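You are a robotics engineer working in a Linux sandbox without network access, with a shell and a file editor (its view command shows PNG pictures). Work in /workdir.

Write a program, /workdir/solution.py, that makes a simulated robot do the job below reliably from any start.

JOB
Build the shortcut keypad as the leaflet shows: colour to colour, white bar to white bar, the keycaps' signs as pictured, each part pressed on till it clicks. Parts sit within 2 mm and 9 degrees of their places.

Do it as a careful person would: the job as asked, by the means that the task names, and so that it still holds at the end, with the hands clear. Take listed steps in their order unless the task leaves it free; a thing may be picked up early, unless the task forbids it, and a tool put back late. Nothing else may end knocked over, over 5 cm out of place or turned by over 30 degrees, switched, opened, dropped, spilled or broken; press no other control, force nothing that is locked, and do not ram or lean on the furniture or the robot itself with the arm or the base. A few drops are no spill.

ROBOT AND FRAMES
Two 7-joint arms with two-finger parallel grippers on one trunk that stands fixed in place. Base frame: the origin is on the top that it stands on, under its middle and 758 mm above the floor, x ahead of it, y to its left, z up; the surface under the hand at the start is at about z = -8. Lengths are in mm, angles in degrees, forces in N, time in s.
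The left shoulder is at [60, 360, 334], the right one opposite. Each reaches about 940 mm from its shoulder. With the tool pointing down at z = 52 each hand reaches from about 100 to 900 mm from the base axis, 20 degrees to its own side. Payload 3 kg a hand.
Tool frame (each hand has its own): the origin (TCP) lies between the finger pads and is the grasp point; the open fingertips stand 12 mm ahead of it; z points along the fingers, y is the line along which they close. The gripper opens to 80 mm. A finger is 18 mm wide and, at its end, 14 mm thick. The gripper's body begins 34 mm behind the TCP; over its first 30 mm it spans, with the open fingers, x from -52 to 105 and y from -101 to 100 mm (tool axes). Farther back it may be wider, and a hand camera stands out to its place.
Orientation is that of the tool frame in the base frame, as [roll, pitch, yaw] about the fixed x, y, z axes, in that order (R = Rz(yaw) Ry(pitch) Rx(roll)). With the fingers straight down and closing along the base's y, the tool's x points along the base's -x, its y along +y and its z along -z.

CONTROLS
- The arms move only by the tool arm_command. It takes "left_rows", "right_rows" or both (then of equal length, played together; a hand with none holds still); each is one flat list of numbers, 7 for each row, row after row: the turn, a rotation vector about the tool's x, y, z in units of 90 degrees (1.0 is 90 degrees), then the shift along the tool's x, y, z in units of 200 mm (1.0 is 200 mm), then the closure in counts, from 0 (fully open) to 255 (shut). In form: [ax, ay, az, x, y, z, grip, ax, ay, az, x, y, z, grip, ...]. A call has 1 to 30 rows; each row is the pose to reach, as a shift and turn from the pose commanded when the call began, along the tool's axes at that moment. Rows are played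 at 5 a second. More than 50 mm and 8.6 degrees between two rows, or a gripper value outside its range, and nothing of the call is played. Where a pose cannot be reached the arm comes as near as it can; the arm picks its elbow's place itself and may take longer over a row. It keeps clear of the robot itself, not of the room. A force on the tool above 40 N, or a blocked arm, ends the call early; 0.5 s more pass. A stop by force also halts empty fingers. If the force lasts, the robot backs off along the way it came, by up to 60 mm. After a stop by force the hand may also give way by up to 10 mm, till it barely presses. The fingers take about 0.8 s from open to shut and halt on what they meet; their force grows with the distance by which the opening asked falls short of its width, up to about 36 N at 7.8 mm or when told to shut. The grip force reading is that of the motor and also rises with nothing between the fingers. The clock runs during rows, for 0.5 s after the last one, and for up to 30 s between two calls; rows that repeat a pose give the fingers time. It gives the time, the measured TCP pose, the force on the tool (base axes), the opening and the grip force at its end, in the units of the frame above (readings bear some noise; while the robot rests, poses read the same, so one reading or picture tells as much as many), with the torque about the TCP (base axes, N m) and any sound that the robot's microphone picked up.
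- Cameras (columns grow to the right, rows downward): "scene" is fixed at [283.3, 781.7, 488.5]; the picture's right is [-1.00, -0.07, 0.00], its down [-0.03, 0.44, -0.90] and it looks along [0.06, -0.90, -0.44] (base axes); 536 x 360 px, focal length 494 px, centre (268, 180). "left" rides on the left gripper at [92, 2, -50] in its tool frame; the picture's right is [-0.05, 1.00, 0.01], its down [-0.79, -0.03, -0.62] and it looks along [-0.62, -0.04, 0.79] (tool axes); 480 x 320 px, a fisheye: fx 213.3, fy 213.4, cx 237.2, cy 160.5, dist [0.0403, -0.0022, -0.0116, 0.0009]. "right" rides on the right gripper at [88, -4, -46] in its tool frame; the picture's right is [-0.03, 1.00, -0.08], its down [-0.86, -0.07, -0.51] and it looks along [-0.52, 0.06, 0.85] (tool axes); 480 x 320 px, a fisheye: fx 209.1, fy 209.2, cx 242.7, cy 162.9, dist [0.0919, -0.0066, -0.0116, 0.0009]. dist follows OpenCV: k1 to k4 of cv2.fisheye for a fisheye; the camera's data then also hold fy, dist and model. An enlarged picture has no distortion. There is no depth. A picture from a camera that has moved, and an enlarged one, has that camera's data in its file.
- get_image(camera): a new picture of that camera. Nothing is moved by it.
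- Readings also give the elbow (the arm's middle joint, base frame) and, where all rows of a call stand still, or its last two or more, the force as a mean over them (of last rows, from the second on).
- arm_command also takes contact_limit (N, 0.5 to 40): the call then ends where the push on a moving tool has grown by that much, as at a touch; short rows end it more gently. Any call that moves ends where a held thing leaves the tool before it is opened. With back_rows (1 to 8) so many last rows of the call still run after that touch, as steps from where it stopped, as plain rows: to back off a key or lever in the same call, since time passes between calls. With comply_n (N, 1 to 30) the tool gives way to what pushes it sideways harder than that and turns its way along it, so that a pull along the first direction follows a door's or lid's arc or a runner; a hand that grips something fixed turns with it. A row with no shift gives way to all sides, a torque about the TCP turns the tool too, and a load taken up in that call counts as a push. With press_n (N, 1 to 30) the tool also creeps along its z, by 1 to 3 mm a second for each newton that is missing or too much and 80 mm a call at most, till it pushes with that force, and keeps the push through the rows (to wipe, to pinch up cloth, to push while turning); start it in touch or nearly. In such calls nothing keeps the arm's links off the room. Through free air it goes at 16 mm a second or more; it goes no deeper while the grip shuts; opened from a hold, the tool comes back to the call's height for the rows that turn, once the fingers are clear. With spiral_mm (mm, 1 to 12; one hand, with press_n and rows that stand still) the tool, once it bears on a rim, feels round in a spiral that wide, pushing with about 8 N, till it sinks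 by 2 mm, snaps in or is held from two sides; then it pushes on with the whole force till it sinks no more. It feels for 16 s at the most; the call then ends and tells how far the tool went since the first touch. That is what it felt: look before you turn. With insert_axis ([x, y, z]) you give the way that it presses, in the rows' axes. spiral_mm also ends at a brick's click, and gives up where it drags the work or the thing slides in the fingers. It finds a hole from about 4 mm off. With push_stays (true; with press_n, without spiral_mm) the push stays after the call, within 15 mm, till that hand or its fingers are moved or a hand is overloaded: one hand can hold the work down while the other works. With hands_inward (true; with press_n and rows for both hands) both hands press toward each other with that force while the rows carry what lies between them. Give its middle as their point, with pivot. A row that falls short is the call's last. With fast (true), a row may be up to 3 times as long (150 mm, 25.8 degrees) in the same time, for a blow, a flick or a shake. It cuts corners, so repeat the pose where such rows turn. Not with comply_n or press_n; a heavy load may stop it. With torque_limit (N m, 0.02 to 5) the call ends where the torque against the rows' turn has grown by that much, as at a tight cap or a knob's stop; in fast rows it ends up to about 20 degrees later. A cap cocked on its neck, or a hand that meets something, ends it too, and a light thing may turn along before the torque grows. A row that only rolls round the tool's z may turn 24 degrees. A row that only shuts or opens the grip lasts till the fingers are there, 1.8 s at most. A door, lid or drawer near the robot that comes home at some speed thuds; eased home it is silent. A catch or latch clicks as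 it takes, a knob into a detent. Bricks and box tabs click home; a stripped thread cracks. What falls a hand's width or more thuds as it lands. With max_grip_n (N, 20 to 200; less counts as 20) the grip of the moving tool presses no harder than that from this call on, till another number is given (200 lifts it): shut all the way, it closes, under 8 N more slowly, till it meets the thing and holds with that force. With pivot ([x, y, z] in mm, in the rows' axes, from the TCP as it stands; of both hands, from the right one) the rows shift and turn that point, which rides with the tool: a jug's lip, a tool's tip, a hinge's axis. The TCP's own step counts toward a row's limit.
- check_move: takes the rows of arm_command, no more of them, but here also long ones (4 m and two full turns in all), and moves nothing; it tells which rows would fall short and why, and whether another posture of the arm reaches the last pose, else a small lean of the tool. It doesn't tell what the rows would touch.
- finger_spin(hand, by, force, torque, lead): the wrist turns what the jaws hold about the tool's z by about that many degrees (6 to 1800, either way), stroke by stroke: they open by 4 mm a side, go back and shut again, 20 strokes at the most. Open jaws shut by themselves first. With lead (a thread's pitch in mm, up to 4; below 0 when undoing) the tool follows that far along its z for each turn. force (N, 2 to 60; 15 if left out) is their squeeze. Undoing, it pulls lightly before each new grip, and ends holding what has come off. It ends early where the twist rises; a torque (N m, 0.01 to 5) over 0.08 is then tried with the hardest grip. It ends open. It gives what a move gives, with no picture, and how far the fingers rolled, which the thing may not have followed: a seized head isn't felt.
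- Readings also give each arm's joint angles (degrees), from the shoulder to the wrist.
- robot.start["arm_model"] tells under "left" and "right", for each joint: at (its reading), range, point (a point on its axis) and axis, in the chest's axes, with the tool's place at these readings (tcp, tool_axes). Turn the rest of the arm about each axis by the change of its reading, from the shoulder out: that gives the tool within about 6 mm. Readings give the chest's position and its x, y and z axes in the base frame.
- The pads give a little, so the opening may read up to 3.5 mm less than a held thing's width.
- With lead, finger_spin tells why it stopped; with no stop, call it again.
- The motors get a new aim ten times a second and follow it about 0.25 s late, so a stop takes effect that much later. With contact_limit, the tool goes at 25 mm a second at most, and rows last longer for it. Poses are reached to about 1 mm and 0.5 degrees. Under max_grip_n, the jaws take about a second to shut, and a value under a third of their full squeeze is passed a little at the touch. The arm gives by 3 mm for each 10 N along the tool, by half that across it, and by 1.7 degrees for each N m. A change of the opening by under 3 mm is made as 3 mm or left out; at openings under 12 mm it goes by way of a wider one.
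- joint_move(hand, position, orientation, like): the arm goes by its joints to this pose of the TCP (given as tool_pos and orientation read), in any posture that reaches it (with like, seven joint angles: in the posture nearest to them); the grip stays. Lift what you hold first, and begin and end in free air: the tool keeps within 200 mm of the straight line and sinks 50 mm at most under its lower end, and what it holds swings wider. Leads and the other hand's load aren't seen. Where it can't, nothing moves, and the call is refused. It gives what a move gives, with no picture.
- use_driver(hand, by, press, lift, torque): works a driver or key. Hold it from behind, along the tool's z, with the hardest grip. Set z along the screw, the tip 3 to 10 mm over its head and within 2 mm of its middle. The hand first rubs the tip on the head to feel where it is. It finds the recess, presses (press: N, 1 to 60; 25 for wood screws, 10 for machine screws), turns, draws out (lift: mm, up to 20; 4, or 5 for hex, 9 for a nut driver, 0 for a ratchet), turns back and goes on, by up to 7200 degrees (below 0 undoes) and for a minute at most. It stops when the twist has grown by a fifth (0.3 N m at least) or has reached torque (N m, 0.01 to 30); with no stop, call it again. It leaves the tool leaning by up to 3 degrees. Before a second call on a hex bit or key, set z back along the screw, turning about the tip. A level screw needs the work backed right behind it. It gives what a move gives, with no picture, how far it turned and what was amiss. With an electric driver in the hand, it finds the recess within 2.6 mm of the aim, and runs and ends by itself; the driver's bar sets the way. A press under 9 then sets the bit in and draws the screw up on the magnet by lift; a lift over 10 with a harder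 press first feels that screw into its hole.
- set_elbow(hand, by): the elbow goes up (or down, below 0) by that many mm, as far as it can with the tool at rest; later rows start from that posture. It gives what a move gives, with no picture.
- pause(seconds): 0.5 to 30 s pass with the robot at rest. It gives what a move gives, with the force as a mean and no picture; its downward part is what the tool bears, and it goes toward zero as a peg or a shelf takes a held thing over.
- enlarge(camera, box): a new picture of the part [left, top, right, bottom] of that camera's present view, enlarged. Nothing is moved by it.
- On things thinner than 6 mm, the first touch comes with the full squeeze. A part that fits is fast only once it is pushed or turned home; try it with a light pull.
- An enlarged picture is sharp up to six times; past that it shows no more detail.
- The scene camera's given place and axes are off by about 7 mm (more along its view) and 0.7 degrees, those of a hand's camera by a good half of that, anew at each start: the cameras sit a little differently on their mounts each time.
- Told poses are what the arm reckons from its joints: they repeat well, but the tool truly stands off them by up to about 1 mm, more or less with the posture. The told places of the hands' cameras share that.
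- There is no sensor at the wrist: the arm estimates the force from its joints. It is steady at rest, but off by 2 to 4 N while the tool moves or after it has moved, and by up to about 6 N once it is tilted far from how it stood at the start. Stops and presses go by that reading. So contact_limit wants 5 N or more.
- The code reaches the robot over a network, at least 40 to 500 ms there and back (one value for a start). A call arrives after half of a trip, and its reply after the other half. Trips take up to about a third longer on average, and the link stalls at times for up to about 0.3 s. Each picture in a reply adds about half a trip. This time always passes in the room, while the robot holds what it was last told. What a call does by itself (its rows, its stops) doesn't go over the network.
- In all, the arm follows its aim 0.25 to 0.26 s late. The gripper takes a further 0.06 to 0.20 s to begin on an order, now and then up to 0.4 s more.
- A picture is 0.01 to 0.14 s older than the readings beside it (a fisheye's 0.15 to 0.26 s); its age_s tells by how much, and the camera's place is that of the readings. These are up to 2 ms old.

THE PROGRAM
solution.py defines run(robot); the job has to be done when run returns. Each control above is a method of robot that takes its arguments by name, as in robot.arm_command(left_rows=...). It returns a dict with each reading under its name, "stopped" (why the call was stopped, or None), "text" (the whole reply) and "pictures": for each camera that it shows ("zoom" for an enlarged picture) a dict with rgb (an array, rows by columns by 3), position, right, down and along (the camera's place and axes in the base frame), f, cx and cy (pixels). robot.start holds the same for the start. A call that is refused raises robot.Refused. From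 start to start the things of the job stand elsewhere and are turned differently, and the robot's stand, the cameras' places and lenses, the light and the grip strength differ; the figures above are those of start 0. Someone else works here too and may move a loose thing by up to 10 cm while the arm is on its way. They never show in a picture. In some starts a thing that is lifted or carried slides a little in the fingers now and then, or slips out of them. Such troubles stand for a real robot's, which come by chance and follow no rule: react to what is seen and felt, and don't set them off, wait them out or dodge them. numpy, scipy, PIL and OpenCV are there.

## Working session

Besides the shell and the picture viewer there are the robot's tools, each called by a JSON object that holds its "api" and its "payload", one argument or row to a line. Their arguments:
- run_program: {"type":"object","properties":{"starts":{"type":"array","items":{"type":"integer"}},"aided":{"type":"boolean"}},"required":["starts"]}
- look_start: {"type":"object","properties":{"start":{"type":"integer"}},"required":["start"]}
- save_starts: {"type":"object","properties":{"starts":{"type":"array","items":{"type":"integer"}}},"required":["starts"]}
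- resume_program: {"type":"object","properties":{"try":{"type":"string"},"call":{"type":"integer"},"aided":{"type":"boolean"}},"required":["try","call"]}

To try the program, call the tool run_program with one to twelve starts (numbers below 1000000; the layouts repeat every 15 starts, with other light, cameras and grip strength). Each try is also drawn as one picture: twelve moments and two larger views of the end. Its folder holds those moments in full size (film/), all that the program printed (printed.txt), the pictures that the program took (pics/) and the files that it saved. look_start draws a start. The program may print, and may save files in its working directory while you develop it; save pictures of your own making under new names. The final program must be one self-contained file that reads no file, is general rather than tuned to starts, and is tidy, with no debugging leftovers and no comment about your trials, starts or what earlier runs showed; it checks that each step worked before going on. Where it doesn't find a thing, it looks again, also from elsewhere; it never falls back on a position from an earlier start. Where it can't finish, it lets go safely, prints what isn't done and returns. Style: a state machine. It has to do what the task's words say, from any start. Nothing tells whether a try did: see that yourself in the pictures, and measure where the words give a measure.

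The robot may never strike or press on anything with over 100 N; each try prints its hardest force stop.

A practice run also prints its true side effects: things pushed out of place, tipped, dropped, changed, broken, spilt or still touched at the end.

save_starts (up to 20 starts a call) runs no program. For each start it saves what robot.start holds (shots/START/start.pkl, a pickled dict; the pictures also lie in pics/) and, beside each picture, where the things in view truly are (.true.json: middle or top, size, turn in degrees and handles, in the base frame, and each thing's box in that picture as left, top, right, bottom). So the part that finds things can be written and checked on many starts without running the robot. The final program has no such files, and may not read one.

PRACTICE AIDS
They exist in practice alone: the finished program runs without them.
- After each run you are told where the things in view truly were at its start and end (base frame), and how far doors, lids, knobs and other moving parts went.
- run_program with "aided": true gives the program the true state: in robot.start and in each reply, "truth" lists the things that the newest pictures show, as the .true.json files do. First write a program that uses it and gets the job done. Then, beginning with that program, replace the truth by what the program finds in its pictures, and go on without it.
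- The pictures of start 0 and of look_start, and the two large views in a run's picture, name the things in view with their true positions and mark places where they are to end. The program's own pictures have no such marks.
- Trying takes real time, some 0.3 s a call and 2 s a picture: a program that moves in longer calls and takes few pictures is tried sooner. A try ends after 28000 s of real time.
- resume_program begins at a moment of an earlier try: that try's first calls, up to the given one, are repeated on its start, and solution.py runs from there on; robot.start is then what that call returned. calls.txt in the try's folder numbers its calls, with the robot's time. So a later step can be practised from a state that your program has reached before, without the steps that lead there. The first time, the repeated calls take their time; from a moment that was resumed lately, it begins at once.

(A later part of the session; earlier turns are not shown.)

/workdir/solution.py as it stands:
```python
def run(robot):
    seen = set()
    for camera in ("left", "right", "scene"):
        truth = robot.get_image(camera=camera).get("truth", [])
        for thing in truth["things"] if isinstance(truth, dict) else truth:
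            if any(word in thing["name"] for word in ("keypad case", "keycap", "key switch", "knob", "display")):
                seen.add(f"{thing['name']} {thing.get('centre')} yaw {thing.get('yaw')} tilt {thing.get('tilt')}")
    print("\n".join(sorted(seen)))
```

{"api": "resume_program", "payload": {
  "try": "073_start212",
  "call": 649,
  "aided": true
}}

```text
start 212: the program ran to its end; ended at 742 s after 3 calls; force stops 0; side effects: none; picture: runs/075_start212/film.png
truly, at the start (base frame, mm): keypad case middle [318.0, 139.0, 8.0], turned 113.0 degrees; red key switch middle [266.0, -127.0, 23.0], turned 80.0 degrees; red keycap middle [347.0, -78.0, 21.0], turned -24.0 degrees; green key switch middle [348.0, -38.0, 23.0], turned 23.0 degrees; yellow key switch middle [285.0, 1.0, 23.0], turned 1.0 degrees; yellow keycap middle [288.0, -159.0, 21.0], turned -83.0 degrees; orange key switch middle [348.0, 5.0, 23.0], turned -41.0 degrees; purple key switch middle [285.0, -50.0, 23.0], turned -157.0 degrees; purple keycap middle [297.0, -94.0, 21.0], turned 147.0 degrees; volume knob middle [325.0, -134.0, 23.0], turned -13.0 degrees; volume knob middle [231.0, -161.0, 23.0], turned -87.0 degrees; display middle [332.0, -177.0, 22.0], turned 86.0 degrees; pencil middle [586.0, -281.0, 69.0], turned 79.0 degrees; pencil middle [587.0, -315.0, 69.0], turned -101.0 degrees; pen pot middle [587.0, -298.0, 41.0], turned -94.0 degrees; keypad leaflet middle [588.0, 61.0, 118.0], turned -90.0 degrees
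truly, at the end (base frame, mm): keypad case middle [374.0, 155.0, 8.0], turned 116.0 degrees; red keycap middle [393.0, 108.0, 24.0], turned 27.0 degrees; green keycap middle [380.0, 135.0, 24.0], turned 116.0 degrees; yellow keycap middle [366.0, 162.0, 24.0], turned -64.0 degrees; blue keycap middle [428.0, 126.0, 24.0], turned -63.0 degrees; orange keycap middle [415.0, 153.0, 24.0], turned -64.0 degrees; purple keycap middle [402.0, 180.0, 24.0], turned -154.0 degrees; volume knob middle [375.0, 212.0, 22.0], turned 133.0 degrees; volume knob middle [326.0, 187.0, 22.0], turned -90.0 degrees; display middle [345.0, 118.0, 13.0], turned 116.0 degrees; keypad leaflet middle [588.0, 61.0, 118.0], turned -90.0 degrees; eraser middle [580.0, 351.0, 3.0], turned -91.0 degrees; laptop lid middle [354.0, 450.0, 8.0], turned to -0.0 degrees (shut 0.0, open 110.0); laptop middle [354.0, 450.0, -1.0], turned -90.0 degrees; keypad parts board middle [286.0, -89.0, 7.0], turned -94.0 degrees
truly, parts that move: laptop lid turns from 0 (shut) to 110 (open) degrees: -0 at the start, -0 to -0 on the way, -0 at the end; wide desk drawer slides from 0 (shut) to 340 (open) mm: 0 at the start, 0 to 0 on the way, 0 at the end; notebook cover turns from 0 (shut) to 170 (open) degrees: -0 at the start, -0 to -0 on the way, -0 at the end; wide desk drawer key turns from 0 (shut) to 90 (open) degrees: -0 at the start, -0 to -0 on the way, -0 at the end
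blue keycap [428.0, 126.0, 24.0] yaw -63.0 tilt 0
display [345.0, 118.0, 13.0] yaw 116.0 tilt 0
green key switch [380.0, 135.0, 14.0] yaw 116.0 tilt 0
green keycap [380.0, 135.0, 24.0] yaw 116.0 tilt 0
keypad case [374.0, 155.0, 8.0] yaw 116.0 tilt 0
orange key switch [415.0, 153.0, 14.0] yaw 116.0 tilt 0
orange keycap [415.0, 153.0, 24.0] yaw -64.0 tilt 0
purple keycap [402.0, 180.0, 24.0] yaw -154.0 tilt 0
red keycap [393.0, 108.0, 24.0] yaw 27.0 tilt 0
volume knob [326.0, 187.0, 22.0] yaw -90.0 tilt 0
volume knob [375.0, 212.0, 22.0] yaw 133.0 tilt 0
yellow keycap [366.0, 162.0, 24.0] yaw -64.0 tilt 0
```

{"api": "resume_program", "payload": {
  "try": "073_start210",
  "call": 752,
  "aided": true
}}

```text
start 210: the program ran to its end; ended at 914 s after 3 calls; force stops 0; side effects: none; picture: runs/076_start210/film.png
truly, at the start (base frame, mm): keypad case middle [241.0, 143.0, 8.0], turned -107.0 degrees; red key switch middle [150.0, -74.0, 23.0], turned -109.0 degrees; red keycap middle [281.0, -14.0, 21.0], turned -119.0 degrees; green key switch middle [193.0, -131.0, 23.0], turned 162.0 degrees; green keycap middle [155.0, -26.0, 21.0], turned -110.0 degrees; yellow key switch middle [260.0, -55.0, 23.0], turned 73.0 degrees; yellow keycap middle [202.0, -90.0, 21.0], turned -6.0 degrees; blue key switch middle [132.0, -131.0, 23.0], turned 36.0 degrees; blue keycap middle [236.0, -111.0, 21.0], turned -83.0 degrees; orange key switch middle [168.0, 9.0, 23.0], turned 7.0 degrees; orange keycap middle [206.0, -48.0, 21.0], turned -53.0 degrees; purple key switch middle [223.0, -13.0, 23.0], turned 19.0 degrees; purple keycap middle [251.0, -152.0, 21.0], turned -170.0 degrees; volume knob middle [132.0, -166.0, 23.0], turned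 83.0 degrees; volume knob middle [176.0, -199.0, 23.0], turned -13.0 degrees; display middle [242.0, -206.0, 22.0], turned 84.0 degrees
truly, at the end (base frame, mm): keypad case middle [242.0, 145.0, 8.0], turned -107.0 degrees; red keycap middle [261.0, 194.0, 24.0], turned -107.0 degrees; green keycap middle [252.0, 164.0, 24.0], turned -107.0 degrees; yellow keycap middle [243.0, 134.0, 24.0], turned 73.0 degrees; blue keycap middle [222.0, 206.0, 24.0], turned -107.0 degrees; orange keycap middle [213.0, 176.0, 24.0], turned -17.0 degrees; purple keycap middle [203.0, 146.0, 24.0], turned -107.0 degrees; volume knob middle [255.0, 86.0, 22.0], turned 96.0 degrees; volume knob middle [201.0, 103.0, 22.0], turned 0.0 degrees; display middle [290.0, 152.0, 13.0], turned -107.0 degrees; keypad parts board middle [195.0, -103.0, 6.0], turned -103.0 degrees; keypad leaflet middle [568.0, -15.0, 118.0], turned -109.0 degrees; laptop lid middle [394.0, 395.0, 7.0], turned to -0.0 degrees (shut 0.0, open 110.0); laptop middle [394.0, 395.0, -2.0], turned -100.0 degrees
truly, parts that move: laptop lid turns from 0 (shut) to 110 (open) degrees: -0 at the start, -0 to -0 on the way, -0 at the end
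blue key switch [222.0, 206.0, 14.0] yaw -107.0 tilt 0
blue keycap [222.0, 206.0, 24.0] yaw -107.0 tilt 0
display [290.0, 152.0, 13.0] yaw -107.0 tilt 0
green key switch [252.0, 164.0, 14.0] yaw -107.0 tilt 0
green keycap [252.0, 164.0, 24.0] yaw -107.0 tilt 0
keypad case [242.0, 145.0, 8.0] yaw -107.0 tilt 0
orange key switch [213.0, 176.0, 14.0] yaw -107.0 tilt 0
orange keycap [213.0, 176.0, 24.0] yaw -17.0 tilt 0
purple key switch [203.0, 146.0, 14.0] yaw -107.0 tilt 0
purple keycap [203.0, 146.0, 24.0] yaw -107.0 tilt 0
red key switch [261.0, 194.0, 14.0] yaw -107.0 tilt 0
red keycap [261.0, 194.0, 24.0] yaw -107.0 tilt 0
volume knob [201.0, 103.0, 22.0] yaw 0.0 tilt 0
volume knob [255.0, 86.0, 22.0] yaw 96.0 tilt 0
yellow key switch [243.0, 134.0, 14.0] yaw -107.0 tilt 0
yellow keycap [243.0, 134.0, 24.0] yaw 73.0 tilt 0
```

```bash
cd /workdir && cp solution_final.py solution.py && md5sum solution.py runs/073_start218/solution.py && grep -n -E "open\(|truth|pickle|imwrite|import os|time\." solution.py | grep -v "arm.open\|def open\|self.open\|into_the_open"; grep -n "print(" solution.py
```

```text
2b6dd5fd7951bbba55e313d76c6bd64d  solution.py
2b6dd5fd7951bbba55e313d76c6bd64d  runs/073_start218/solution.py
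1843:        """Draws the case a little way over the desk; if something is in the way, aslant the next time."""
2023:        """Presses on the part's top with the shut fingers, with the other tip each time."""
1555:                print(f"Setback in {state.__name__}: {trouble}")
1559:        print("Not fitted: " + ", ".join(missing) if missing else "The keypad is built.")
1772:        print("The case was not found.")
```

{"api": "run_program", "payload": {
  "starts": [220,221,222,223,224,225,226,227,228,229,230,231]
}}

```text
start 220: the simulator could not run this start; take another

start 221: the simulator could not run this start; take another

start 222: the simulator could not run this start; take another

start 223: the simulator could not run this start; take another

start 224: the simulator could not run this start; take another

start 225: the simulator could not run this start; take another

start 226: the simulator could not run this start; take another

start 227: the simulator could not run this start; take another

start 228: the simulator could not run this start; take another

start 229: the simulator could not run this start; take another

start 230: the simulator could not run this start; take another

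start 231: the simulator could not run this start; take another
```

```bash
cd /workdir && df -h . /tmp && du -sh runs shots v && free -m && ls runs | tail -8 && md5sum solution.py
```

```text
Filesystem      Size  Used Avail Use% Mounted on
/dev/vda        252G   17G   65G  21% /
/dev/vda        252G   17G   65G  21% /
15G	runs
76M	shots
9.3M	v
               total        used        free      shared  buff/cache   available
Mem:            3984         447        3122          13         710        3537
Swap:              0           0           0
077_start224
077_start225
077_start226
077_start227
077_start228
077_start229
077_start230
077_start231
2b6dd5fd7951bbba55e313d76c6bd64d  solution.py
```

```bash
cd /workdir && for d in runs/077_start220 runs/077_start225 runs/077_start231; do echo $d; ls -la $d; ls $d/pics 2>/dev/null | wc -l; tail -3 $d/calls.txt $d/printed.txt 2>/dev/null; done
```

```text
runs/077_start220
total 144
drwxr-xr-x   4 agent agent   4096 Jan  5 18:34 .
drwxr-xr-x 306 agent agent  12288 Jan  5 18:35 ..
drwxr-xr-x   2 agent agent  12288 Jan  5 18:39 .link
drwxr-xr-x   2 agent agent   4096 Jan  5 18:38 pics
-rw-r--r--   1 agent agent    121 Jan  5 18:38 printed.txt
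-rw-r--r--   1 agent agent 107555 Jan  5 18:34 solution.py
106
runs/077_start225
total 140
drwxr-xr-x   4 agent agent   4096 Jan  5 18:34 .
drwxr-xr-x 306 agent agent  12288 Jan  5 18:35 ..
drwxr-xr-x   2 agent agent  12288 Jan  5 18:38 .link
drwxr-xr-x   2 agent agent   4096 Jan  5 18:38 pics
-rw-r--r--   1 agent agent      0 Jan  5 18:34 printed.txt
-rw-r--r--   1 agent agent 107555 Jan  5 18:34 solution.py
122
runs/077_start231
total 140
drwxr-xr-x   4 agent agent   4096 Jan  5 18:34 .
drwxr-xr-x 306 agent agent  12288 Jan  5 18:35 ..
drwxr-xr-x   2 agent agent  12288 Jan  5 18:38 .link
drwxr-xr-x   2 agent agent   4096 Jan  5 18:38 pics
-rw-r--r--   1 agent agent      0 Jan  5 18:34 printed.txt
-rw-r--r--   1 agent agent 107555 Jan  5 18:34 solution.py
108
```

```bash
cd /workdir && for d in runs/077_start*; do echo "$d pics $(ls $d/pics | wc -l)"; cat $d/printed.txt; done; ps aux --sort=-%mem | head -5
```

```text
runs/077_start220 pics 106
Setback in carry: stopped in row 7 (left hand): the held thing left the tool; the commanded pose is now the measured one
runs/077_start221 pics 110
Setback in calibrate: the case was seen from too few sides
runs/077_start222 pics 102
runs/077_start223 pics 88
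runs/077_start224 pics 74
Setback in grip: the way down to the display is blocked
runs/077_start225 pics 122
runs/077_start226 pics 114
Setback in approach: the red switch is not where it was
runs/077_start227 pics 110
runs/077_start228 pics 72
runs/077_start229 pics 88
runs/077_start230 pics 88
runs/077_start231 pics 108
USER       PID %CPU %MEM    VSZ   RSS TTY      STAT START   TIME COMMAND
root         1  0.5  0.3  69364 15840 ?        S<Ll Jan04   8:30 /process_api --firecracker-init --addr 0.0.0.0:2024 --max-ws-buffer-size 32768 --block-local-connections --log-vsock-port 5002 --control-vsock-port 5001 --listen-vsock-port 2024 --tcp-readiness-only --auth-required
agent      450  0.0  0.1   6356  5248 ?        Ss   Jan04   0:01 bash /dev/fd/3
agent    25163  0.0  0.1   7112  4208 ?        R    18:39   0:00 ps aux --sort=-%mem
```

{"api": "run_program", "payload": {
  "starts": [235,236,237,238,239,240,241,242,243,244,245,246]
}}

```text
start 235: the program ran to its end; ended at 823 s after 673 calls; force stops 1, the hardest at 52 N; side effects: none; picture: runs/078_start235/film.png
truly, at the start (base frame, mm): keypad case middle [248.0, 107.0, 10.0], turned -1.0 degrees; red key switch middle [340.0, -54.0, 24.0], turned 53.0 degrees; red keycap middle [206.0, -82.0, 23.0], turned -54.0 degrees; green key switch middle [271.0, -91.0, 24.0], turned 126.0 degrees; green keycap middle [234.0, 5.0, 23.0], turned -122.0 degrees; yellow key switch middle [326.0, -148.0, 24.0], turned -100.0 degrees; yellow keycap middle [283.0, -57.0, 23.0], turned 98.0 degrees; blue key switch middle [203.0, -120.0, 24.0], turned -163.0 degrees; blue keycap middle [241.0, -149.0, 23.0], turned -41.0 degrees; orange key switch middle [347.0, -23.0, 24.0], turned -109.0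 degrees; orange keycap middle [230.0, -51.0, 23.0], turned 88.0 degrees; purple key switch middle [296.0, 5.0, 24.0], turned -132.0 degrees; purple keycap middle [324.0, -90.0, 23.0], turned 172.0 degrees; volume knob middle [181.0, -172.0, 25.0], turned -25.0 degrees; volume knob middle [236.0, -184.0, 25.0], turned -33.0 degrees; display middle [307.0, -189.0, 24.0], turned 79.0 degrees
truly, at the end (base frame, mm): keypad case middle [246.0, 108.0, 10.0], turned -2.0 degrees; red keycap middle [195.0, 114.0, 26.0], turned -92.0 degrees; green keycap middle [225.0, 113.0, 26.0], turned -2.0 degrees; yellow keycap middle [256.0, 112.0, 26.0], turned 178.0 degrees; blue keycap middle [193.0, 73.0, 26.0], turned -2.0 degrees; orange keycap middle [224.0, 73.0, 26.0], turned 88.0 degrees; purple keycap middle [255.0, 72.0, 26.0], turned 179.0 degrees; volume knob middle [298.0, 136.0, 24.0], turned 64.0 degrees; volume knob middle [296.0, 80.0, 24.0], turned -5.0 degrees; display middle [226.0, 152.0, 15.0], turned -2.0 degrees; keypad parts board middle [270.0, -95.0, 8.0], turned -100.0 degrees; keypad leaflet middle [541.0, 24.0, 117.0], turned -87.0 degrees; laptop lid middle [290.0, 419.0, 10.0], turned to -0.0 degrees (shut 0.0, open 110.0)
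truly, parts that move: laptop lid turns from 0 (shut) to 110 (open) degrees: -0 at the start, -0 to -0 on the way, -0 at the end
The keypad is built.

start 236: the program ran to its end; ended at 858 s after 692 calls; force stops 0; side effects: none; picture: runs/078_start236/film.png
truly, at the start (base frame, mm): keypad case middle [277.0, 193.0, 7.0], turned 136.0 degrees; red key switch middle [240.0, 36.0, 21.0], turned 97.0 degrees; red keycap middle [303.0, -61.0, 19.0], turned 131.0 degrees; green key switch middle [285.0, 6.0, 21.0], turned 76.0 degrees; green keycap middle [320.0, 21.0, 19.0], turned 177.0 degrees; yellow key switch middle [271.0, -73.0, 21.0], turned 164.0 degrees; yellow keycap middle [339.0, 59.0, 19.0], turned -133.0 degrees; blue key switch middle [367.0, -7.0, 21.0], turned -113.0 degrees; blue keycap middle [249.0, -12.0, 19.0], turned 107.0 degrees; orange key switch middle [269.0, -38.0, 21.0], turned -171.0 degrees; orange keycap middle [311.0, -23.0, 19.0], turned -81.0 degrees; purple key switch middle [269.0, 50.0, 21.0], turned -107.0 degrees; purple keycap middle [354.0, -52.0, 19.0], turned 173.0 degrees; volume knob middle [286.0, -119.0, 21.0], turned 135.0 degrees; volume knob middle [323.0, -98.0, 21.0], turned -3.0 degrees; display middle [363.0, -101.0, 21.0], turned 109.0 degrees
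truly, at the end (base frame, mm): keypad case middle [277.0, 193.0, 7.0], turned 136.0 degrees; red key switch middle [310.0, 156.0, 13.0], turned 136.0 degrees; red keycap middle [310.0, 156.0, 22.0], turned 46.0 degrees; green key switch middle [289.0, 177.0, 13.0], turned 136.0 degrees; green keycap middle [289.0, 177.0, 22.0], turned 136.0 degrees; yellow keycap middle [268.0, 197.0, 22.0], turned -44.0 degrees; blue key switch middle [337.0, 184.0, 13.0], turned 136.0 degrees; blue keycap middle [337.0, 184.0, 22.0], turned -44.0 degrees; orange keycap middle [316.0, 204.0, 22.0], turned 136.0 degrees; purple keycap middle [295.0, 225.0, 22.0], turned 136.0 degrees; volume knob middle [260.0, 246.0, 20.0], turned 151.0 degrees; volume knob middle [222.0, 208.0, 20.0], turned 12.0 degrees; display middle [263.0, 149.0, 12.0], turned 136.0 degrees; keypad leaflet middle [518.0, 143.0, 131.0], turned -80.0 degrees; keypad parts board middle [308.0, -30.0, 6.0], turned -74.0 degrees; laptop lid middle [237.0, 516.0, 7.0], turned to -0.0 degrees (shut 0.0, open 110.0)
truly, parts that move: laptop lid turns from 0 (shut) to 110 (open) degrees: -0 at the start, -0 to -0 on the way, -0 at the end
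The keypad is built.

start 237: the program ran to its end; ended at 1233 s after 751 calls; force stops 0; side effects: none; picture: runs/078_start237/film.png
truly, at the start (base frame, mm): keypad case middle [259.0, 300.0, 15.0], turned 136.0 degrees; red key switch middle [187.0, 59.0, 29.0], turned 83.0 degrees; red keycap middle [197.0, -61.0, 27.0], turned -114.0 degrees; green key switch middle [290.0, 138.0, 29.0], turned -69.0 degrees; green keycap middle [267.0, 15.0, 27.0], turned 8.0 degrees; yellow key switch middle [194.0, 122.0, 29.0], turned -11.0 degrees; yellow keycap middle [309.0, 33.0, 27.0], turned 46.0 degrees; blue key switch middle [294.0, 100.0, 29.0], turned 0.0 degrees; blue keycap middle [302.0, 69.0, 27.0], turned 99.0 degrees; orange key switch middle [245.0, 101.0, 29.0], turned 115.0 degrees; orange keycap middle [248.0, 60.0, 27.0], turned 162.0 degrees; purple key switch middle [204.0, -2.0, 29.0], turned -126.0 degrees; purple keycap middle [238.0, 134.0, 27.0], turned 139.0 degrees; volume knob middle [186.0, 92.0, 30.0], turned -166.0 degrees; volume knob middle [267.0, -42.0, 30.0], turned 1.0 degrees; display middle [321.0, -32.0, 29.0], turned 78.0 degrees
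truly, at the end (base frame, mm): keypad case middle [294.0, 272.0, 15.0], turned 134.0 degrees; red key switch middle [328.0, 232.0, 21.0], turned 134.0 degrees; red keycap middle [328.0, 232.0, 30.0], turned 134.0 degrees; green key switch middle [306.0, 254.0, 21.0], turned 134.0 degrees; green keycap middle [306.0, 254.0, 30.0], turned 135.0 degrees; yellow key switch middle [284.0, 277.0, 21.0], turned 134.0 degrees; yellow keycap middle [284.0, 277.0, 30.0], turned 135.0 degrees; blue key switch middle [357.0, 261.0, 21.0], turned 135.0 degrees; blue keycap middle [357.0, 261.0, 30.0], turned -45.0 degrees; orange key switch middle [335.0, 283.0, 21.0], turned 134.0 degrees; orange keycap middle [335.0, 283.0, 30.0], turned 45.0 degrees; purple key switch middle [313.0, 305.0, 21.0], turned 135.0 degrees; purple keycap middle [313.0, 305.0, 30.0], turned 135.0 degrees; volume knob middle [237.0, 289.0, 29.0], turned -150.0 degrees; volume knob middle [277.0, 328.0, 29.0], turned 46.0 degrees; display middle [278.0, 227.0, 20.0], turned 134.0 degrees
The keypad is built.

start 238: the program ran to its end; ended at 765 s after 610 calls; force stops 0; side effects: none; picture: runs/078_start238/film.png
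truly, at the start (base frame, mm): keypad case middle [325.0, 126.0, 10.0], turned 5.0 degrees; red key switch middle [324.0, -64.0, 25.0], turned 121.0 degrees; red keycap middle [263.0, -1.0, 23.0], turned 163.0 degrees; green key switch middle [211.0, -117.0, 25.0], turned -33.0 degrees; green keycap middle [274.0, -81.0, 23.0], turned 42.0 degrees; yellow key switch middle [334.0, -14.0, 25.0], turned 24.0 degrees; yellow keycap middle [261.0, -42.0, 23.0], turned 167.0 degrees; blue key switch middle [216.0, -63.0, 25.0], turned -107.0 degrees; blue keycap middle [223.0, -20.0, 23.0], turned -133.0 degrees; orange key switch middle [313.0, -105.0, 25.0], turned 43.0 degrees; orange keycap middle [266.0, -116.0, 23.0], turned 68.0 degrees; purple key switch middle [209.0, 18.0, 25.0], turned 178.0 degrees; purple keycap middle [331.0, 21.0, 23.0], turned 21.0 degrees; volume knob middle [210.0, -153.0, 25.0], turned -170.0 degrees; volume knob middle [279.0, -160.0, 25.0], turned -137.0 degrees; display middle [340.0, -146.0, 25.0], turned 92.0 degrees
truly, at the end (base frame, mm): keypad case middle [325.0, 126.0, 10.0], turned 4.0 degrees; red key switch middle [272.0, 126.0, 16.0], turned 4.0 degrees; red keycap middle [272.0, 126.0, 26.0], turned 94.0 degrees; green keycap middle [303.0, 128.0, 26.0], turned 4.0 degrees; yellow key switch middle [334.0, 131.0, 16.0], turned 4.0 degrees; yellow keycap middle [334.0, 131.0, 26.0], turned -175.0 degrees; blue keycap middle [275.0, 85.0, 26.0], turned -176.0 degrees; orange key switch middle [306.0, 87.0, 16.0], turned 4.0 degrees; orange keycap middle [306.0, 87.0, 26.0], turned 4.0 degrees; purple keycap middle [337.0, 90.0, 26.0], turned 4.0 degrees; volume knob middle [378.0, 102.0, 24.0], turned -46.0 degrees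; volume knob middle [374.0, 159.0, 24.0], turned -13.0 degrees; display middle [300.0, 169.0, 15.0], turned 5.0 degrees; keypad leaflet middle [515.0, -45.0, 131.0], turned -102.0 degrees; keypad parts board middle [265.0, -74.0, 9.0], turned -89.0 degrees; laptop lid middle [393.0, 406.0, 9.0], turned to -0.0 degrees (shut 0.0, open 110.0)
truly, parts that move: laptop lid turns from 0 (shut) to 110 (open) degrees: -0 at the start, -0 to -0 on the way, -0 at the end
The keypad is built.

start 239: the program ran to its end; ended at 1030 s after 687 calls; force stops 1, the hardest at 40 N; side effects: none; picture: runs/078_start239/film.png
truly, at the start (base frame, mm): keypad case middle [187.0, 101.0, 11.0], turned -95.0 degrees; red key switch middle [200.0, -109.0, 26.0], turned 106.0 degrees; red keycap middle [293.0, -72.0, 24.0], turned 115.0 degrees; green key switch middle [182.0, -79.0, 26.0], turned -54.0 degrees; green keycap middle [244.0, -127.0, 24.0], turned -102.0 degrees; yellow key switch middle [192.0, -26.0, 26.0], turned 83.0 degrees; yellow keycap middle [286.0, -173.0, 24.0], turned -53.0 degrees; blue key switch middle [256.0, -81.0, 26.0], turned 135.0 degrees; blue keycap middle [298.0, -129.0, 24.0], turned 145.0 degrees; orange key switch middle [239.0, -46.0, 26.0], turned 5.0 degrees; orange keycap middle [312.0, -30.0, 24.0], turned -32.0 degrees; purple key switch middle [162.0, -175.0, 26.0], turned -89.0 degrees; purple keycap middle [229.0, -157.0, 24.0], turned 93.0 degrees; volume knob middle [153.0, -216.0, 27.0], turned 120.0 degrees; volume knob middle [203.0, -230.0, 27.0], turned -64.0 degrees; display middle [280.0, -220.0, 26.0], turned 84.0 degrees
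truly, at the end (base frame, mm): keypad case middle [188.0, 102.0, 11.0], turned -94.0 degrees; red key switch middle [195.0, 155.0, 18.0], turned -94.0 degrees; red keycap middle [195.0, 155.0, 27.0], turned 176.0 degrees; green key switch middle [193.0, 123.0, 18.0], turned -94.0 degrees; green keycap middle [193.0, 123.0, 27.0], turned -94.0 degrees; yellow key switch middle [191.0, 92.0, 18.0], turned -94.0 degrees; yellow keycap middle [191.0, 92.0, 27.0], turned 86.0 degrees; blue key switch middle [154.0, 158.0, 18.0], turned -94.0 degrees; blue keycap middle [154.0, 158.0, 27.0], turned -94.0 degrees; orange key switch middle [152.0, 126.0, 18.0], turned -94.0 degrees; orange keycap middle [152.0, 126.0, 27.0], turned 86.0 degrees; purple keycap middle [150.0, 95.0, 27.0], turned 176.0 degrees; volume knob middle [214.0, 48.0, 25.0], turned 146.0 degrees; volume knob middle [157.0, 52.0, 25.0], turned -67.0 degrees; display middle [233.0, 121.0, 16.0], turned -93.0 degrees; keypad leaflet middle [463.0, -15.0, 133.0], turned -91.0 degrees
The keypad is built.

start 240: the program ran to its end; ended at 1193 s after 767 calls; force stops 0; side effects: none; picture: runs/078_start240/film.png
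truly, at the start (base frame, mm): keypad case middle [241.0, 143.0, 8.0], turned -107.0 degrees; red key switch middle [150.0, -74.0, 23.0], turned -109.0 degrees; red keycap middle [281.0, -14.0, 21.0], turned -119.0 degrees; green key switch middle [193.0, -131.0, 23.0], turned 162.0 degrees; green keycap middle [155.0, -26.0, 21.0], turned -110.0 degrees; yellow key switch middle [260.0, -55.0, 23.0], turned 73.0 degrees; yellow keycap middle [202.0, -90.0, 21.0], turned -6.0 degrees; blue key switch middle [132.0, -131.0, 23.0], turned 36.0 degrees; blue keycap middle [236.0, -111.0, 21.0], turned -83.0 degrees; orange key switch middle [168.0, 9.0, 23.0], turned 7.0 degrees; orange keycap middle [206.0, -48.0, 21.0], turned -53.0 degrees; purple key switch middle [223.0, -13.0, 23.0], turned 19.0 degrees; purple keycap middle [251.0, -152.0, 21.0], turned -170.0 degrees; volume knob middle [132.0, -166.0, 23.0], turned 83.0 degrees; volume knob middle [176.0, -199.0, 23.0], turned -13.0 degrees; display middle [242.0, -206.0, 22.0], turned 84.0 degrees
truly, at the end (base frame, mm): keypad case middle [239.0, 143.0, 8.0], turned -108.0 degrees; red key switch middle [259.0, 192.0, 14.0], turned -108.0 degrees; red keycap middle [259.0, 192.0, 24.0], turned -107.0 degrees; green keycap middle [249.0, 162.0, 24.0], turned -108.0 degrees; yellow keycap middle [239.0, 132.0, 24.0], turned 72.0 degrees; blue key switch middle [220.0, 205.0, 14.0], turned -108.0 degrees; blue keycap middle [220.0, 205.0, 24.0], turned -108.0 degrees; orange keycap middle [210.0, 175.0, 24.0], turned -18.0 degrees; purple keycap middle [200.0, 145.0, 24.0], turned -109.0 degrees; volume knob middle [197.0, 102.0, 22.0], turned 94.0 degrees; volume knob middle [251.0, 84.0, 22.0],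 turned -3.0 degrees; display middle [287.0, 150.0, 13.0], turned -108.0 degrees; keypad leaflet middle [568.0, -15.0, 118.0], turned -109.0 degrees; keypad parts board middle [195.0, -103.0, 6.0], turned -103.0 degrees; laptop lid middle [394.0, 395.0, 7.0], turned to -0.0 degrees (shut 0.0, open 110.0); laptop middle [394.0, 395.0, -2.0], turned -100.0 degrees
truly, parts that move: laptop lid turns from 0 (shut) to 110 (open) degrees: -0 at the start, -0 to -0 on the way, -0 at the end
The keypad is built.

start 241: the program ran to its end; ended at 1064 s after 834 calls; force stops 0; side effects: none; picture: runs/078_start241/film.png
truly, at the start (base frame, mm): keypad case middle [321.0, -156.0, 6.0], turned 20.0 degrees; red key switch middle [341.0, -360.0, 21.0], turned 16.0 degrees; red keycap middle [396.0, -362.0, 19.0], turned -97.0 degrees; green key switch middle [354.0, -411.0, 21.0], turned -8.0 degrees; green keycap middle [343.0, -321.0, 19.0], turned 154.0 degrees; yellow key switch middle [385.0, -315.0, 21.0], turned 143.0 degrees; yellow keycap middle [332.0, -452.0, 19.0], turned 9.0 degrees; blue key switch middle [415.0, -388.0, 21.0], turned 40.0 degrees; blue keycap middle [432.0, -417.0, 19.0], turned 1.0 degrees; orange key switch middle [382.0, -431.0, 21.0], turned 39.0 degrees; orange keycap middle [289.0, -376.0, 19.0], turned -13.0 degrees; purple key switch middle [285.0, -345.0, 21.0], turned 8.0 degrees; purple keycap middle [319.0, -399.0, 19.0], turned -16.0 degrees; volume knob middle [316.0, -510.0, 21.0], turned 77.0 degrees; volume knob middle [394.0, -488.0, 21.0], turned 37.0 degrees; display middle [432.0, -472.0, 21.0], turned 107.0 degrees
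truly, at the end (base frame, mm): keypad case middle [319.0, -156.0, 6.0], turned 20.0 degrees; red key switch middle [270.0, -171.0, 13.0], turned 20.0 degrees; red keycap middle [270.0, -171.0, 22.0], turned 20.0 degrees; green key switch middle [298.0, -160.0, 13.0], turned 20.0 degrees; green keycap middle [298.0, -160.0, 22.0], turned 20.0 degrees; yellow key switch middle [327.0, -149.0, 13.0], turned 20.0 degrees; yellow keycap middle [327.0, -149.0, 22.0], turned 20.0 degrees; blue key switch middle [283.0, -208.0, 13.0], turned 20.0 degrees; blue keycap middle [283.0, -208.0, 22.0], turned -160.0 degrees; orange key switch middle [312.0, -198.0, 13.0], turned 20.0 degrees; orange keycap middle [312.0, -198.0, 22.0], turned -160.0 degrees; purple key switch middle [341.0, -187.0, 13.0], turned 20.0 degrees; purple keycap middle [341.0, -187.0, 22.0], turned 20.0 degrees; volume knob middle [377.0, -164.0, 20.0], turned 126.0 degrees; volume knob middle [357.0, -112.0, 20.0], turned 92.0 degrees; display middle [285.0, -123.0, 11.0], turned 20.0 degrees
Setback in carry: stopped in row 23 (right hand): the held thing left the tool; the commanded pose is now the measured one
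The keypad is built.

start 242: the program ran to its end; ended at 851 s after 661 calls; force stops 0; side effects: none; picture: runs/078_start242/film.png
truly, at the start (base frame, mm): keypad case middle [318.0, 139.0, 8.0], turned 113.0 degrees; red key switch middle [266.0, -127.0, 23.0], turned 80.0 degrees; red keycap middle [347.0, -78.0, 21.0], turned -24.0 degrees; green key switch middle [348.0, -38.0, 23.0], turned 23.0 degrees; green keycap middle [240.0, -27.0, 21.0], turned 101.0 degrees; yellow key switch middle [285.0, 1.0, 23.0], turned 1.0 degrees; yellow keycap middle [288.0, -159.0, 21.0], turned -83.0 degrees; blue key switch middle [241.0, 17.0, 23.0], turned 83.0 degrees; blue keycap middle [250.0, -71.0, 21.0], turned 130.0 degrees; orange key switch middle [348.0, 5.0, 23.0], turned -41.0 degrees; orange keycap middle [230.0, -125.0, 21.0], turned -90.0 degrees; purple key switch middle [285.0, -50.0, 23.0], turned -157.0 degrees; purple keycap middle [297.0, -94.0, 21.0], turned 147.0 degrees; volume knob middle [325.0, -134.0, 23.0], turned -13.0 degrees; volume knob middle [231.0, -161.0, 23.0], turned -87.0 degrees; display middle [332.0, -177.0, 22.0], turned 86.0 degrees
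truly, at the end (base frame, mm): keypad case middle [317.0, 140.0, 8.0], turned 113.0 degrees; volume knob middle [271.0, 175.0, 22.0], turned -20.0 degrees; volume knob middle [321.0, 196.0, 22.0], turned 57.0 degrees; display middle [286.0, 104.0, 13.0], turned 113.0 degrees; keypad leaflet middle [588.0, 61.0, 118.0], turned -90.0 degrees; keypad parts board middle [286.0, -89.0, 7.0], turned -94.0 degrees; laptop lid middle [354.0, 450.0, 8.0], turned to -0.0 degrees (shut 0.0, open 110.0)
truly, parts that move: laptop lid turns from 0 (shut) to 110 (open) degrees: -0 at the start, -0 to -0 on the way, -0 at the end
The keypad is built.

start 243: the program ran to its end; ended at 1337 s after 863 calls; force stops 0; side effects: none; picture: runs/078_start243/film.png
truly, at the start (base frame, mm): keypad case middle [260.0, -185.0, 9.0], turned 100.0 degrees; red key switch middle [308.0, -315.0, 24.0], turned 5.0 degrees; red keycap middle [418.0, -397.0, 22.0], turned -143.0 degrees; green key switch middle [371.0, -310.0, 24.0], turned 130.0 degrees; green keycap middle [451.0, -413.0, 22.0], turned -77.0 degrees; yellow key switch middle [335.0, -412.0, 24.0], turned -157.0 degrees; yellow keycap middle [430.0, -291.0, 22.0], turned 135.0 degrees; blue key switch middle [325.0, -372.0, 24.0], turned -46.0 degrees; blue keycap middle [385.0, -433.0, 22.0], turned 132.0 degrees; orange key switch middle [332.0, -442.0, 24.0], turned 86.0 degrees; orange keycap middle [370.0, -344.0, 22.0], turned 88.0 degrees; purple key switch middle [434.0, -343.0, 24.0], turned -159.0 degrees; purple keycap middle [379.0, -376.0, 22.0], turned 100.0 degrees; volume knob middle [339.0, -476.0, 24.0], turned -39.0 degrees; volume knob middle [405.0, -480.0, 24.0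], turned -166.0 degrees; display middle [447.0, -469.0, 23.0], turned 100.0 degrees
truly, at the end (base frame, mm): keypad case middle [260.0, -186.0, 9.0], turned 99.0 degrees; red key switch middle [264.0, -239.0, 15.0], turned 99.0 degrees; red keycap middle [264.0, -239.0, 25.0], turned 9.0 degrees; green key switch middle [259.0, -208.0, 15.0], turned 99.0 degrees; green keycap middle [259.0, -208.0, 25.0], turned 103.0 degrees; yellow key switch middle [254.0, -177.0, 15.0], turned 99.0 degrees; yellow keycap middle [254.0, -177.0, 25.0], turned -81.0 degrees; blue key switch middle [304.0, -232.0, 15.0], turned 99.0 degrees; blue keycap middle [304.0, -232.0, 25.0], turned 99.0 degrees; orange keycap middle [299.0, -202.0, 25.0], turned 96.0 degrees; purple key switch middle [294.0, -171.0, 15.0], turned 99.0 degrees; purple keycap middle [294.0, -171.0, 25.0], turned 99.0 degrees; volume knob middle [278.0, -131.0, 23.0], turned 30.0 degrees; volume knob middle [223.0, -140.0, 23.0], turned -96.0 degrees; display middle [220.0, -214.0, 14.0], turned 99.0 degrees; keypad leaflet middle [581.0, -218.0, 133.0], turned -78.0 degrees
The keypad is built.

start 244: the program ran to its end; ended at 824 s after 618 calls; force stops 1, the hardest at 48 N; side effects: none; picture: runs/078_start244/film.png
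truly, at the start (base frame, mm): keypad case middle [246.0, 77.0, 16.0], turned -30.0 degrees; red key switch middle [337.0, -120.0, 30.0], turned 121.0 degrees; red keycap middle [229.0, -126.0, 28.0], turned -67.0 degrees; green key switch middle [242.0, -164.0, 30.0], turned -176.0 degrees; green keycap middle [241.0, -203.0, 28.0], turned -124.0 degrees; yellow key switch middle [279.0, -119.0, 30.0], turned -158.0 degrees; yellow keycap middle [322.0, -154.0, 28.0], turned 65.0 degrees; blue key switch middle [322.0, -210.0, 30.0], turned -85.0 degrees; blue keycap middle [269.0, -72.0, 28.0], turned 61.0 degrees; orange key switch middle [336.0, -86.0, 30.0], turned 22.0 degrees; orange keycap middle [273.0, -157.0, 28.0], turned -115.0 degrees; purple key switch middle [274.0, -213.0, 30.0], turned 179.0 degrees; purple keycap middle [226.0, -74.0, 28.0], turned -91.0 degrees; volume knob middle [217.0, -259.0, 31.0], turned 32.0 degrees; volume knob middle [301.0, -244.0, 31.0], turned 48.0 degrees; display middle [346.0, -249.0, 30.0], turned 92.0 degrees
truly, at the end (base frame, mm): keypad case middle [245.0, 78.0, 16.0], turned -30.0 degrees; red key switch middle [202.0, 108.0, 22.0], turned -30.0 degrees; red keycap middle [202.0, 108.0, 31.0], turned -120.0 degrees; green keycap middle [229.0, 92.0, 31.0], turned -31.0 degrees; yellow keycap middle [255.0, 77.0, 31.0], turned -30.0 degrees; blue keycap middle [182.0, 73.0, 31.0], turned -31.0 degrees; orange key switch middle [208.0, 57.0, 22.0], turned -30.0 degrees; orange keycap middle [208.0, 57.0, 31.0], turned -30.0 degrees; purple keycap middle [235.0, 42.0, 31.0], turned -30.0 degrees; volume knob middle [303.0, 77.0, 30.0], turned 91.0 degrees; volume knob middle [275.0, 29.0, 30.0], turned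 77.0 degrees; display middle [249.0, 126.0, 21.0], turned -30.0 degrees; keypad parts board middle [286.0, -165.0, 14.0], turned -95.0 degrees; keypad leaflet middle [524.0, -68.0, 135.0], turned -96.0 degrees; laptop lid middle [358.0, 368.0, 15.0], turned to -0.0 degrees (shut 0.0, open 110.0); laptop middle [358.0, 368.0, 6.0], turned -93.0 degrees
truly, parts that move: laptop lid turns from 0 (shut) to 110 (open) degrees: -0 at the start, -0 to -0 on the way, -0 at the end
The keypad is built.

start 245: the program ran to its end; ended at 791 s after 683 calls; force stops 0; side effects: none; picture: runs/078_start245/film.png
truly, at the start (base frame, mm): keypad case middle [258.0, 177.0, 14.0], turned -107.0 degrees; red key switch middle [238.0, -47.0, 29.0], turned 45.0 degrees; red keycap middle [341.0, -20.0, 27.0], turned 15.0 degrees; green key switch middle [244.0, -79.0, 29.0], turned 34.0 degrees; green keycap middle [310.0, -42.0, 27.0], turned -118.0 degrees; yellow key switch middle [311.0, 5.0, 29.0], turned 115.0 degrees; yellow keycap middle [350.0, -102.0, 27.0], turned -172.0 degrees; blue key switch middle [271.0, 63.0, 29.0], turned 57.0 degrees; blue keycap middle [297.0, -94.0, 27.0], turned -96.0 degrees; orange key switch middle [321.0, 41.0, 29.0], turned -139.0 degrees; orange keycap middle [347.0, -69.0, 27.0], turned 94.0 degrees; purple key switch middle [247.0, 0.0, 29.0], turned 152.0 degrees; purple keycap middle [370.0, 26.0, 27.0], turned 126.0 degrees; volume knob middle [227.0, -144.0, 29.0], turned 171.0 degrees; volume knob middle [286.0, -136.0, 29.0], turned -16.0 degrees; display middle [318.0, -156.0, 29.0], turned 76.0 degrees
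truly, at the end (base frame, mm): keypad case middle [258.0, 177.0, 14.0], turned -107.0 degrees; red keycap middle [277.0, 227.0, 30.0], turned 74.0 degrees; green keycap middle [268.0, 196.0, 30.0], turned -107.0 degrees; yellow key switch middle [259.0, 166.0, 20.0], turned -107.0 degrees; yellow keycap middle [259.0, 166.0, 30.0], turned -106.0 degrees; blue keycap middle [237.0, 239.0, 30.0], turned -106.0 degrees; orange key switch middle [228.0, 208.0, 20.0], turned -107.0 degrees; orange keycap middle [228.0, 208.0, 30.0], turned 73.0 degrees; purple keycap middle [219.0, 178.0, 30.0], turned -107.0 degrees; volume knob middle [271.0, 118.0, 28.0], turned -87.0 degrees; volume knob middle [216.0, 135.0, 28.0], turned 57.0 degrees; display middle [307.0, 185.0, 19.0], turned -107.0 degrees; keypad parts board middle [295.0, -51.0, 12.0], turned -101.0 degrees; keypad leaflet middle [558.0, 64.0, 121.0], turned -86.0 degrees; laptop lid middle [348.0, 485.0, 13.0], turned to -0.0 degrees (shut 0.0, open 110.0)
truly, parts that move: laptop lid turns from 0 (shut) to 110 (open) degrees: -0 at the start, -0 to -0 on the way, -0 at the end
The keypad is built.

start 246: the program ran to its end; ended at 788 s after 639 calls; force stops 0; side effects: none; picture: runs/078_start246/film.png
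truly, at the start (base frame, mm): keypad case middle [278.0, 112.0, 10.0], turned -169.0 degrees; red key switch middle [207.0, -164.0, 24.0], turned 147.0 degrees; red keycap middle [289.0, -127.0, 22.0], turned 156.0 degrees; green key switch middle [238.0, -135.0, 24.0], turned -64.0 degrees; green keycap middle [264.0, -181.0, 22.0], turned 44.0 degrees; yellow key switch middle [204.0, -96.0, 24.0], turned 79.0 degrees; yellow keycap middle [312.0, -205.0, 22.0], turned 29.0 degrees; blue key switch middle [258.0, -93.0, 24.0], turned 157.0 degrees; blue keycap middle [306.0, -171.0, 22.0], turned -61.0 degrees; orange key switch middle [207.0, -223.0, 24.0], turned 145.0 degrees; orange keycap middle [263.0, -227.0, 22.0], turned 95.0 degrees; purple key switch middle [202.0, -132.0, 24.0], turned 29.0 degrees; purple keycap middle [288.0, -72.0, 22.0], turned 102.0 degrees; volume knob middle [201.0, -257.0, 24.0], turned -30.0 degrees; volume knob middle [269.0, -259.0, 24.0], turned -159.0 degrees; display middle [319.0, -252.0, 24.0], turned 104.0 degrees
truly, at the end (base frame, mm): keypad case middle [276.0, 114.0, 10.0], turned -169.0 degrees; red keycap middle [326.0, 120.0, 25.0], turned -79.0 degrees; green keycap middle [297.0, 114.0, 25.0], turned -169.0 degrees; yellow keycap middle [267.0, 109.0, 25.0], turned 11.0 degrees; blue keycap middle [319.0, 159.0, 25.0], turned 11.0 degrees; orange keycap middle [289.0, 153.0, 25.0], turned -169.0 degrees; purple keycap middle [260.0, 147.0, 25.0], turned 101.0 degrees; volume knob middle [233.0, 77.0, 23.0], turned 11.0 degrees; volume knob middle [222.0, 131.0, 23.0], turned -147.0 degrees; display middle [304.0, 77.0, 15.0], turned -169.0 degrees; keypad leaflet middle [520.0, -28.0, 125.0], turned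 -91.0 degrees; laptop lid middle [313.0, 381.0, 10.0], turned to -0.0 degrees (shut 0.0, open 110.0); laptop middle [313.0, 381.0, 0.0], turned -87.0 degrees; keypad parts board middle [254.0, -174.0, 8.0], turned -91.0 degrees; eraser middle [551.0, 351.0, 0.0], turned -75.0 degrees
truly, parts that move: laptop lid turns from 0 (shut) to 110 (open) degrees: -0 at the start, -0 to -0 on the way, -0 at the end
The keypad is built.
```

```bash
cd /workdir && grep -n -A16 "def off_feet\|def into_the_open\|def off_part\|def sliding" src/h_plan.py | head -90; cat runs/078_start237/printed.txt; sed -n 60,150p runs/078_start237/calls.txt | tr '\n' ';'
```

```text
238:    def off_feet(self):
239-        """How far the case has to slide so that no seat lies too close to an arm's foot."""
240-        away = min((self.bench.seat(part)[:2, 3] - arm.shoulder for part in self.bench.parts for arm in self.arms), key=norm)
241-        return unit(away) * max(176 - norm(away), 0)
242-
243:    def off_part(self, plan):
244-        """How far the case has to slide from a part that has fallen beside it, if that leaves no good grasp."""
245-        bench, middle = self.bench, self.bench.centre(plan.part)
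246-        wall = np.clip(apply(inv(bench.case.pose), middle) / bench.size, CASE_TOP.min(0), CASE_TOP.max(0))
247-        away = (bench.points(bench.case.pose, wall) - middle)[:2]
248-        return unit(away) * max(38 - norm(away), 0) * (self.cost(plan.arm, plan.part, plan.part.pose, plan.grasp) > 3)
249-
250:    def into_the_open(self, part, working):
251-        """How far the case has to slide if the hand has no room at the part's seat."""
252-        bench, start, options = self.bench, self.bench.case.pose, []
253-        for shift in np.vstack([np.zeros(3)] + [disc(radius, 0, sides=12) for radius in (25, 50)]):
254-            bench.place_case(frame(shift) @ start)
255-            cost = min(self.endings(arm, part, grasp)[0] + change_cost(arm, working) for arm in self.arms for grasp in self.grasps(part))
256-            meets_board = any(bench.floor_under(corner, 0) > bench.level for corner in bench.points(bench.case.pose, CASE_TOP))
257-            options.append((cost + norm(self.off_feet()) + shift.any() * (8 + norm(shift) / 20 + 20 * meets_board), shift[:2]))
258-            if options[0][0] < 12:
259-                break
260-        bench.place_case(start)
261-        return min(options, key=lambda option: option[0])[1]
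262-
263:    def sliding(self, arm, shift):
264-        """The best way to slide the case: by a part that sits, or by a shaft in place of its knob."""
265-        handles = [(part, self.bench.seat(part)) for part in self.bench.parts if part.round or part.seated and part.kind != "keycap"]
266-        return cheapest(Plan(self.cost(arm, part, seat, grasp), arm, part, grasp, None, frame((*shift, 0)) @ seat)
267-                        for part, seat in handles for grasp in self.grasps(part))
268-
269-    def route(self, arm, goal, floor):
270-        """Stations to the goal that keep the tool over the floor height and the hand off what stands about."""
271-        start = arm.pose
272-        enough, routes = min(22, self.hand_room(arm, start), self.hand_room(arm, goal)) - 2, []
273-        detours = [[]] + [[arm.handy(place)] for place in (self.bench.hub(), start[:3, 3], goal[:3, 3])]
274-        for extra, detour in itertools.product((0, 60, 140, 300), detours):
275-            up, over = (at_height(pose, max(pose[2, 3], floor + extra)) for pose in (start, goal))
276-            between = [frame((*(place - pose[:2, 3]), 0)) @ pose for place in detour for pose in (up, over)]
277-            stations = [up, up] * bool(up[2, 3] > start[2, 3] + 1) + between + [over, over, goal]
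278-            room = min(self.hand_room(arm, pose) for pose in arm.path(*stations))
279-            if room >= enough and arm.reaches(*stations):
The keypad is built.
60 98.9 s enlarge;61 101.4 s arm_command;62 102.0 s check_move;63 106.6 s arm_command;64 109.0 s arm_command;65 111.4 s arm_command;66 113.8 s arm_command;67 116.1 s arm_command;68 118.6 s arm_command;69 121.0 s arm_command;70 123.5 s arm_command;71 125.9 s arm_command;72 128.3 s arm_command;73 130.1 s arm_command;74 130.7 s check_move;75 132.9 s arm_command;76 135.9 s arm_command;77 137.7 s arm_command;78 140.3 s arm_command;79 142.1 s arm_command;80 143.9 s arm_command;81 144.4 s check_move;82 144.9 s check_move;83 149.3 s arm_command;84 151.2 s joint_move;85 151.7 s enlarge;86 152.8 s enlarge;87 153.8 s check_move;88 154.3 s check_move;89 156.7 s arm_command;90 157.2 s enlarge;91 157.9 s enlarge;92 158.8 s enlarge;93 159.6 s enlarge;94 160.4 s enlarge;95 161.2 s enlarge;96 162.1 s enlarge;97 162.9 s enlarge;98 163.8 s enlarge;99 165.9 s enlarge;100 168.5 s enlarge;101 169.9 s enlarge;102 171.2 s enlarge;103 172.9 s enlarge;104 174.0 s check_move;105 174.5 s check_move;106 177.9 s arm_command;107 178.4 s enlarge;108 179.2 s enlarge;109 184.7 s enlarge;110 189.8 s enlarge;111 194.3 s enlarge;112 199.1 s enlarge;113 202.9 s enlarge;114 209.2 s enlarge;115 212.5 s check_move;116 213.0 s check_move;117 217.7 s arm_command;118 218.2 s enlarge;119 219.2 s check_move;120 221.4 s arm_command;121 221.9 s enlarge;122 222.8 s check_move;123 224.3 s arm_command;124 227.3 s arm_command;125 229.6 s arm_command;126 231.3 s arm_command;127 231.8 s check_move;128 235.1 s arm_command;129 235.6 s enlarge;130 236.4 s enlarge;131 238.7 s arm_command;132 239.2 s enlarge;133 240.0 s enlarge;134 241.9 s arm_command;135 242.4 s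 enlarge;136 243.1 s enlarge;137 245.0 s arm_command;138 247.2 s arm_command;139 248.8 s arm_command;140 250.6 s arm_command;141 252.2 s arm_command;142 254.2 s arm_command;143 256.0 s arm_command;144 256.5 s enlarge;145 257.3 s enlarge;146 259.6 s arm_command;147 261.0 s arm_command;148 264.0 s arm_command;149 265.8 s arm_command;150 267.6 s arm_command;
```

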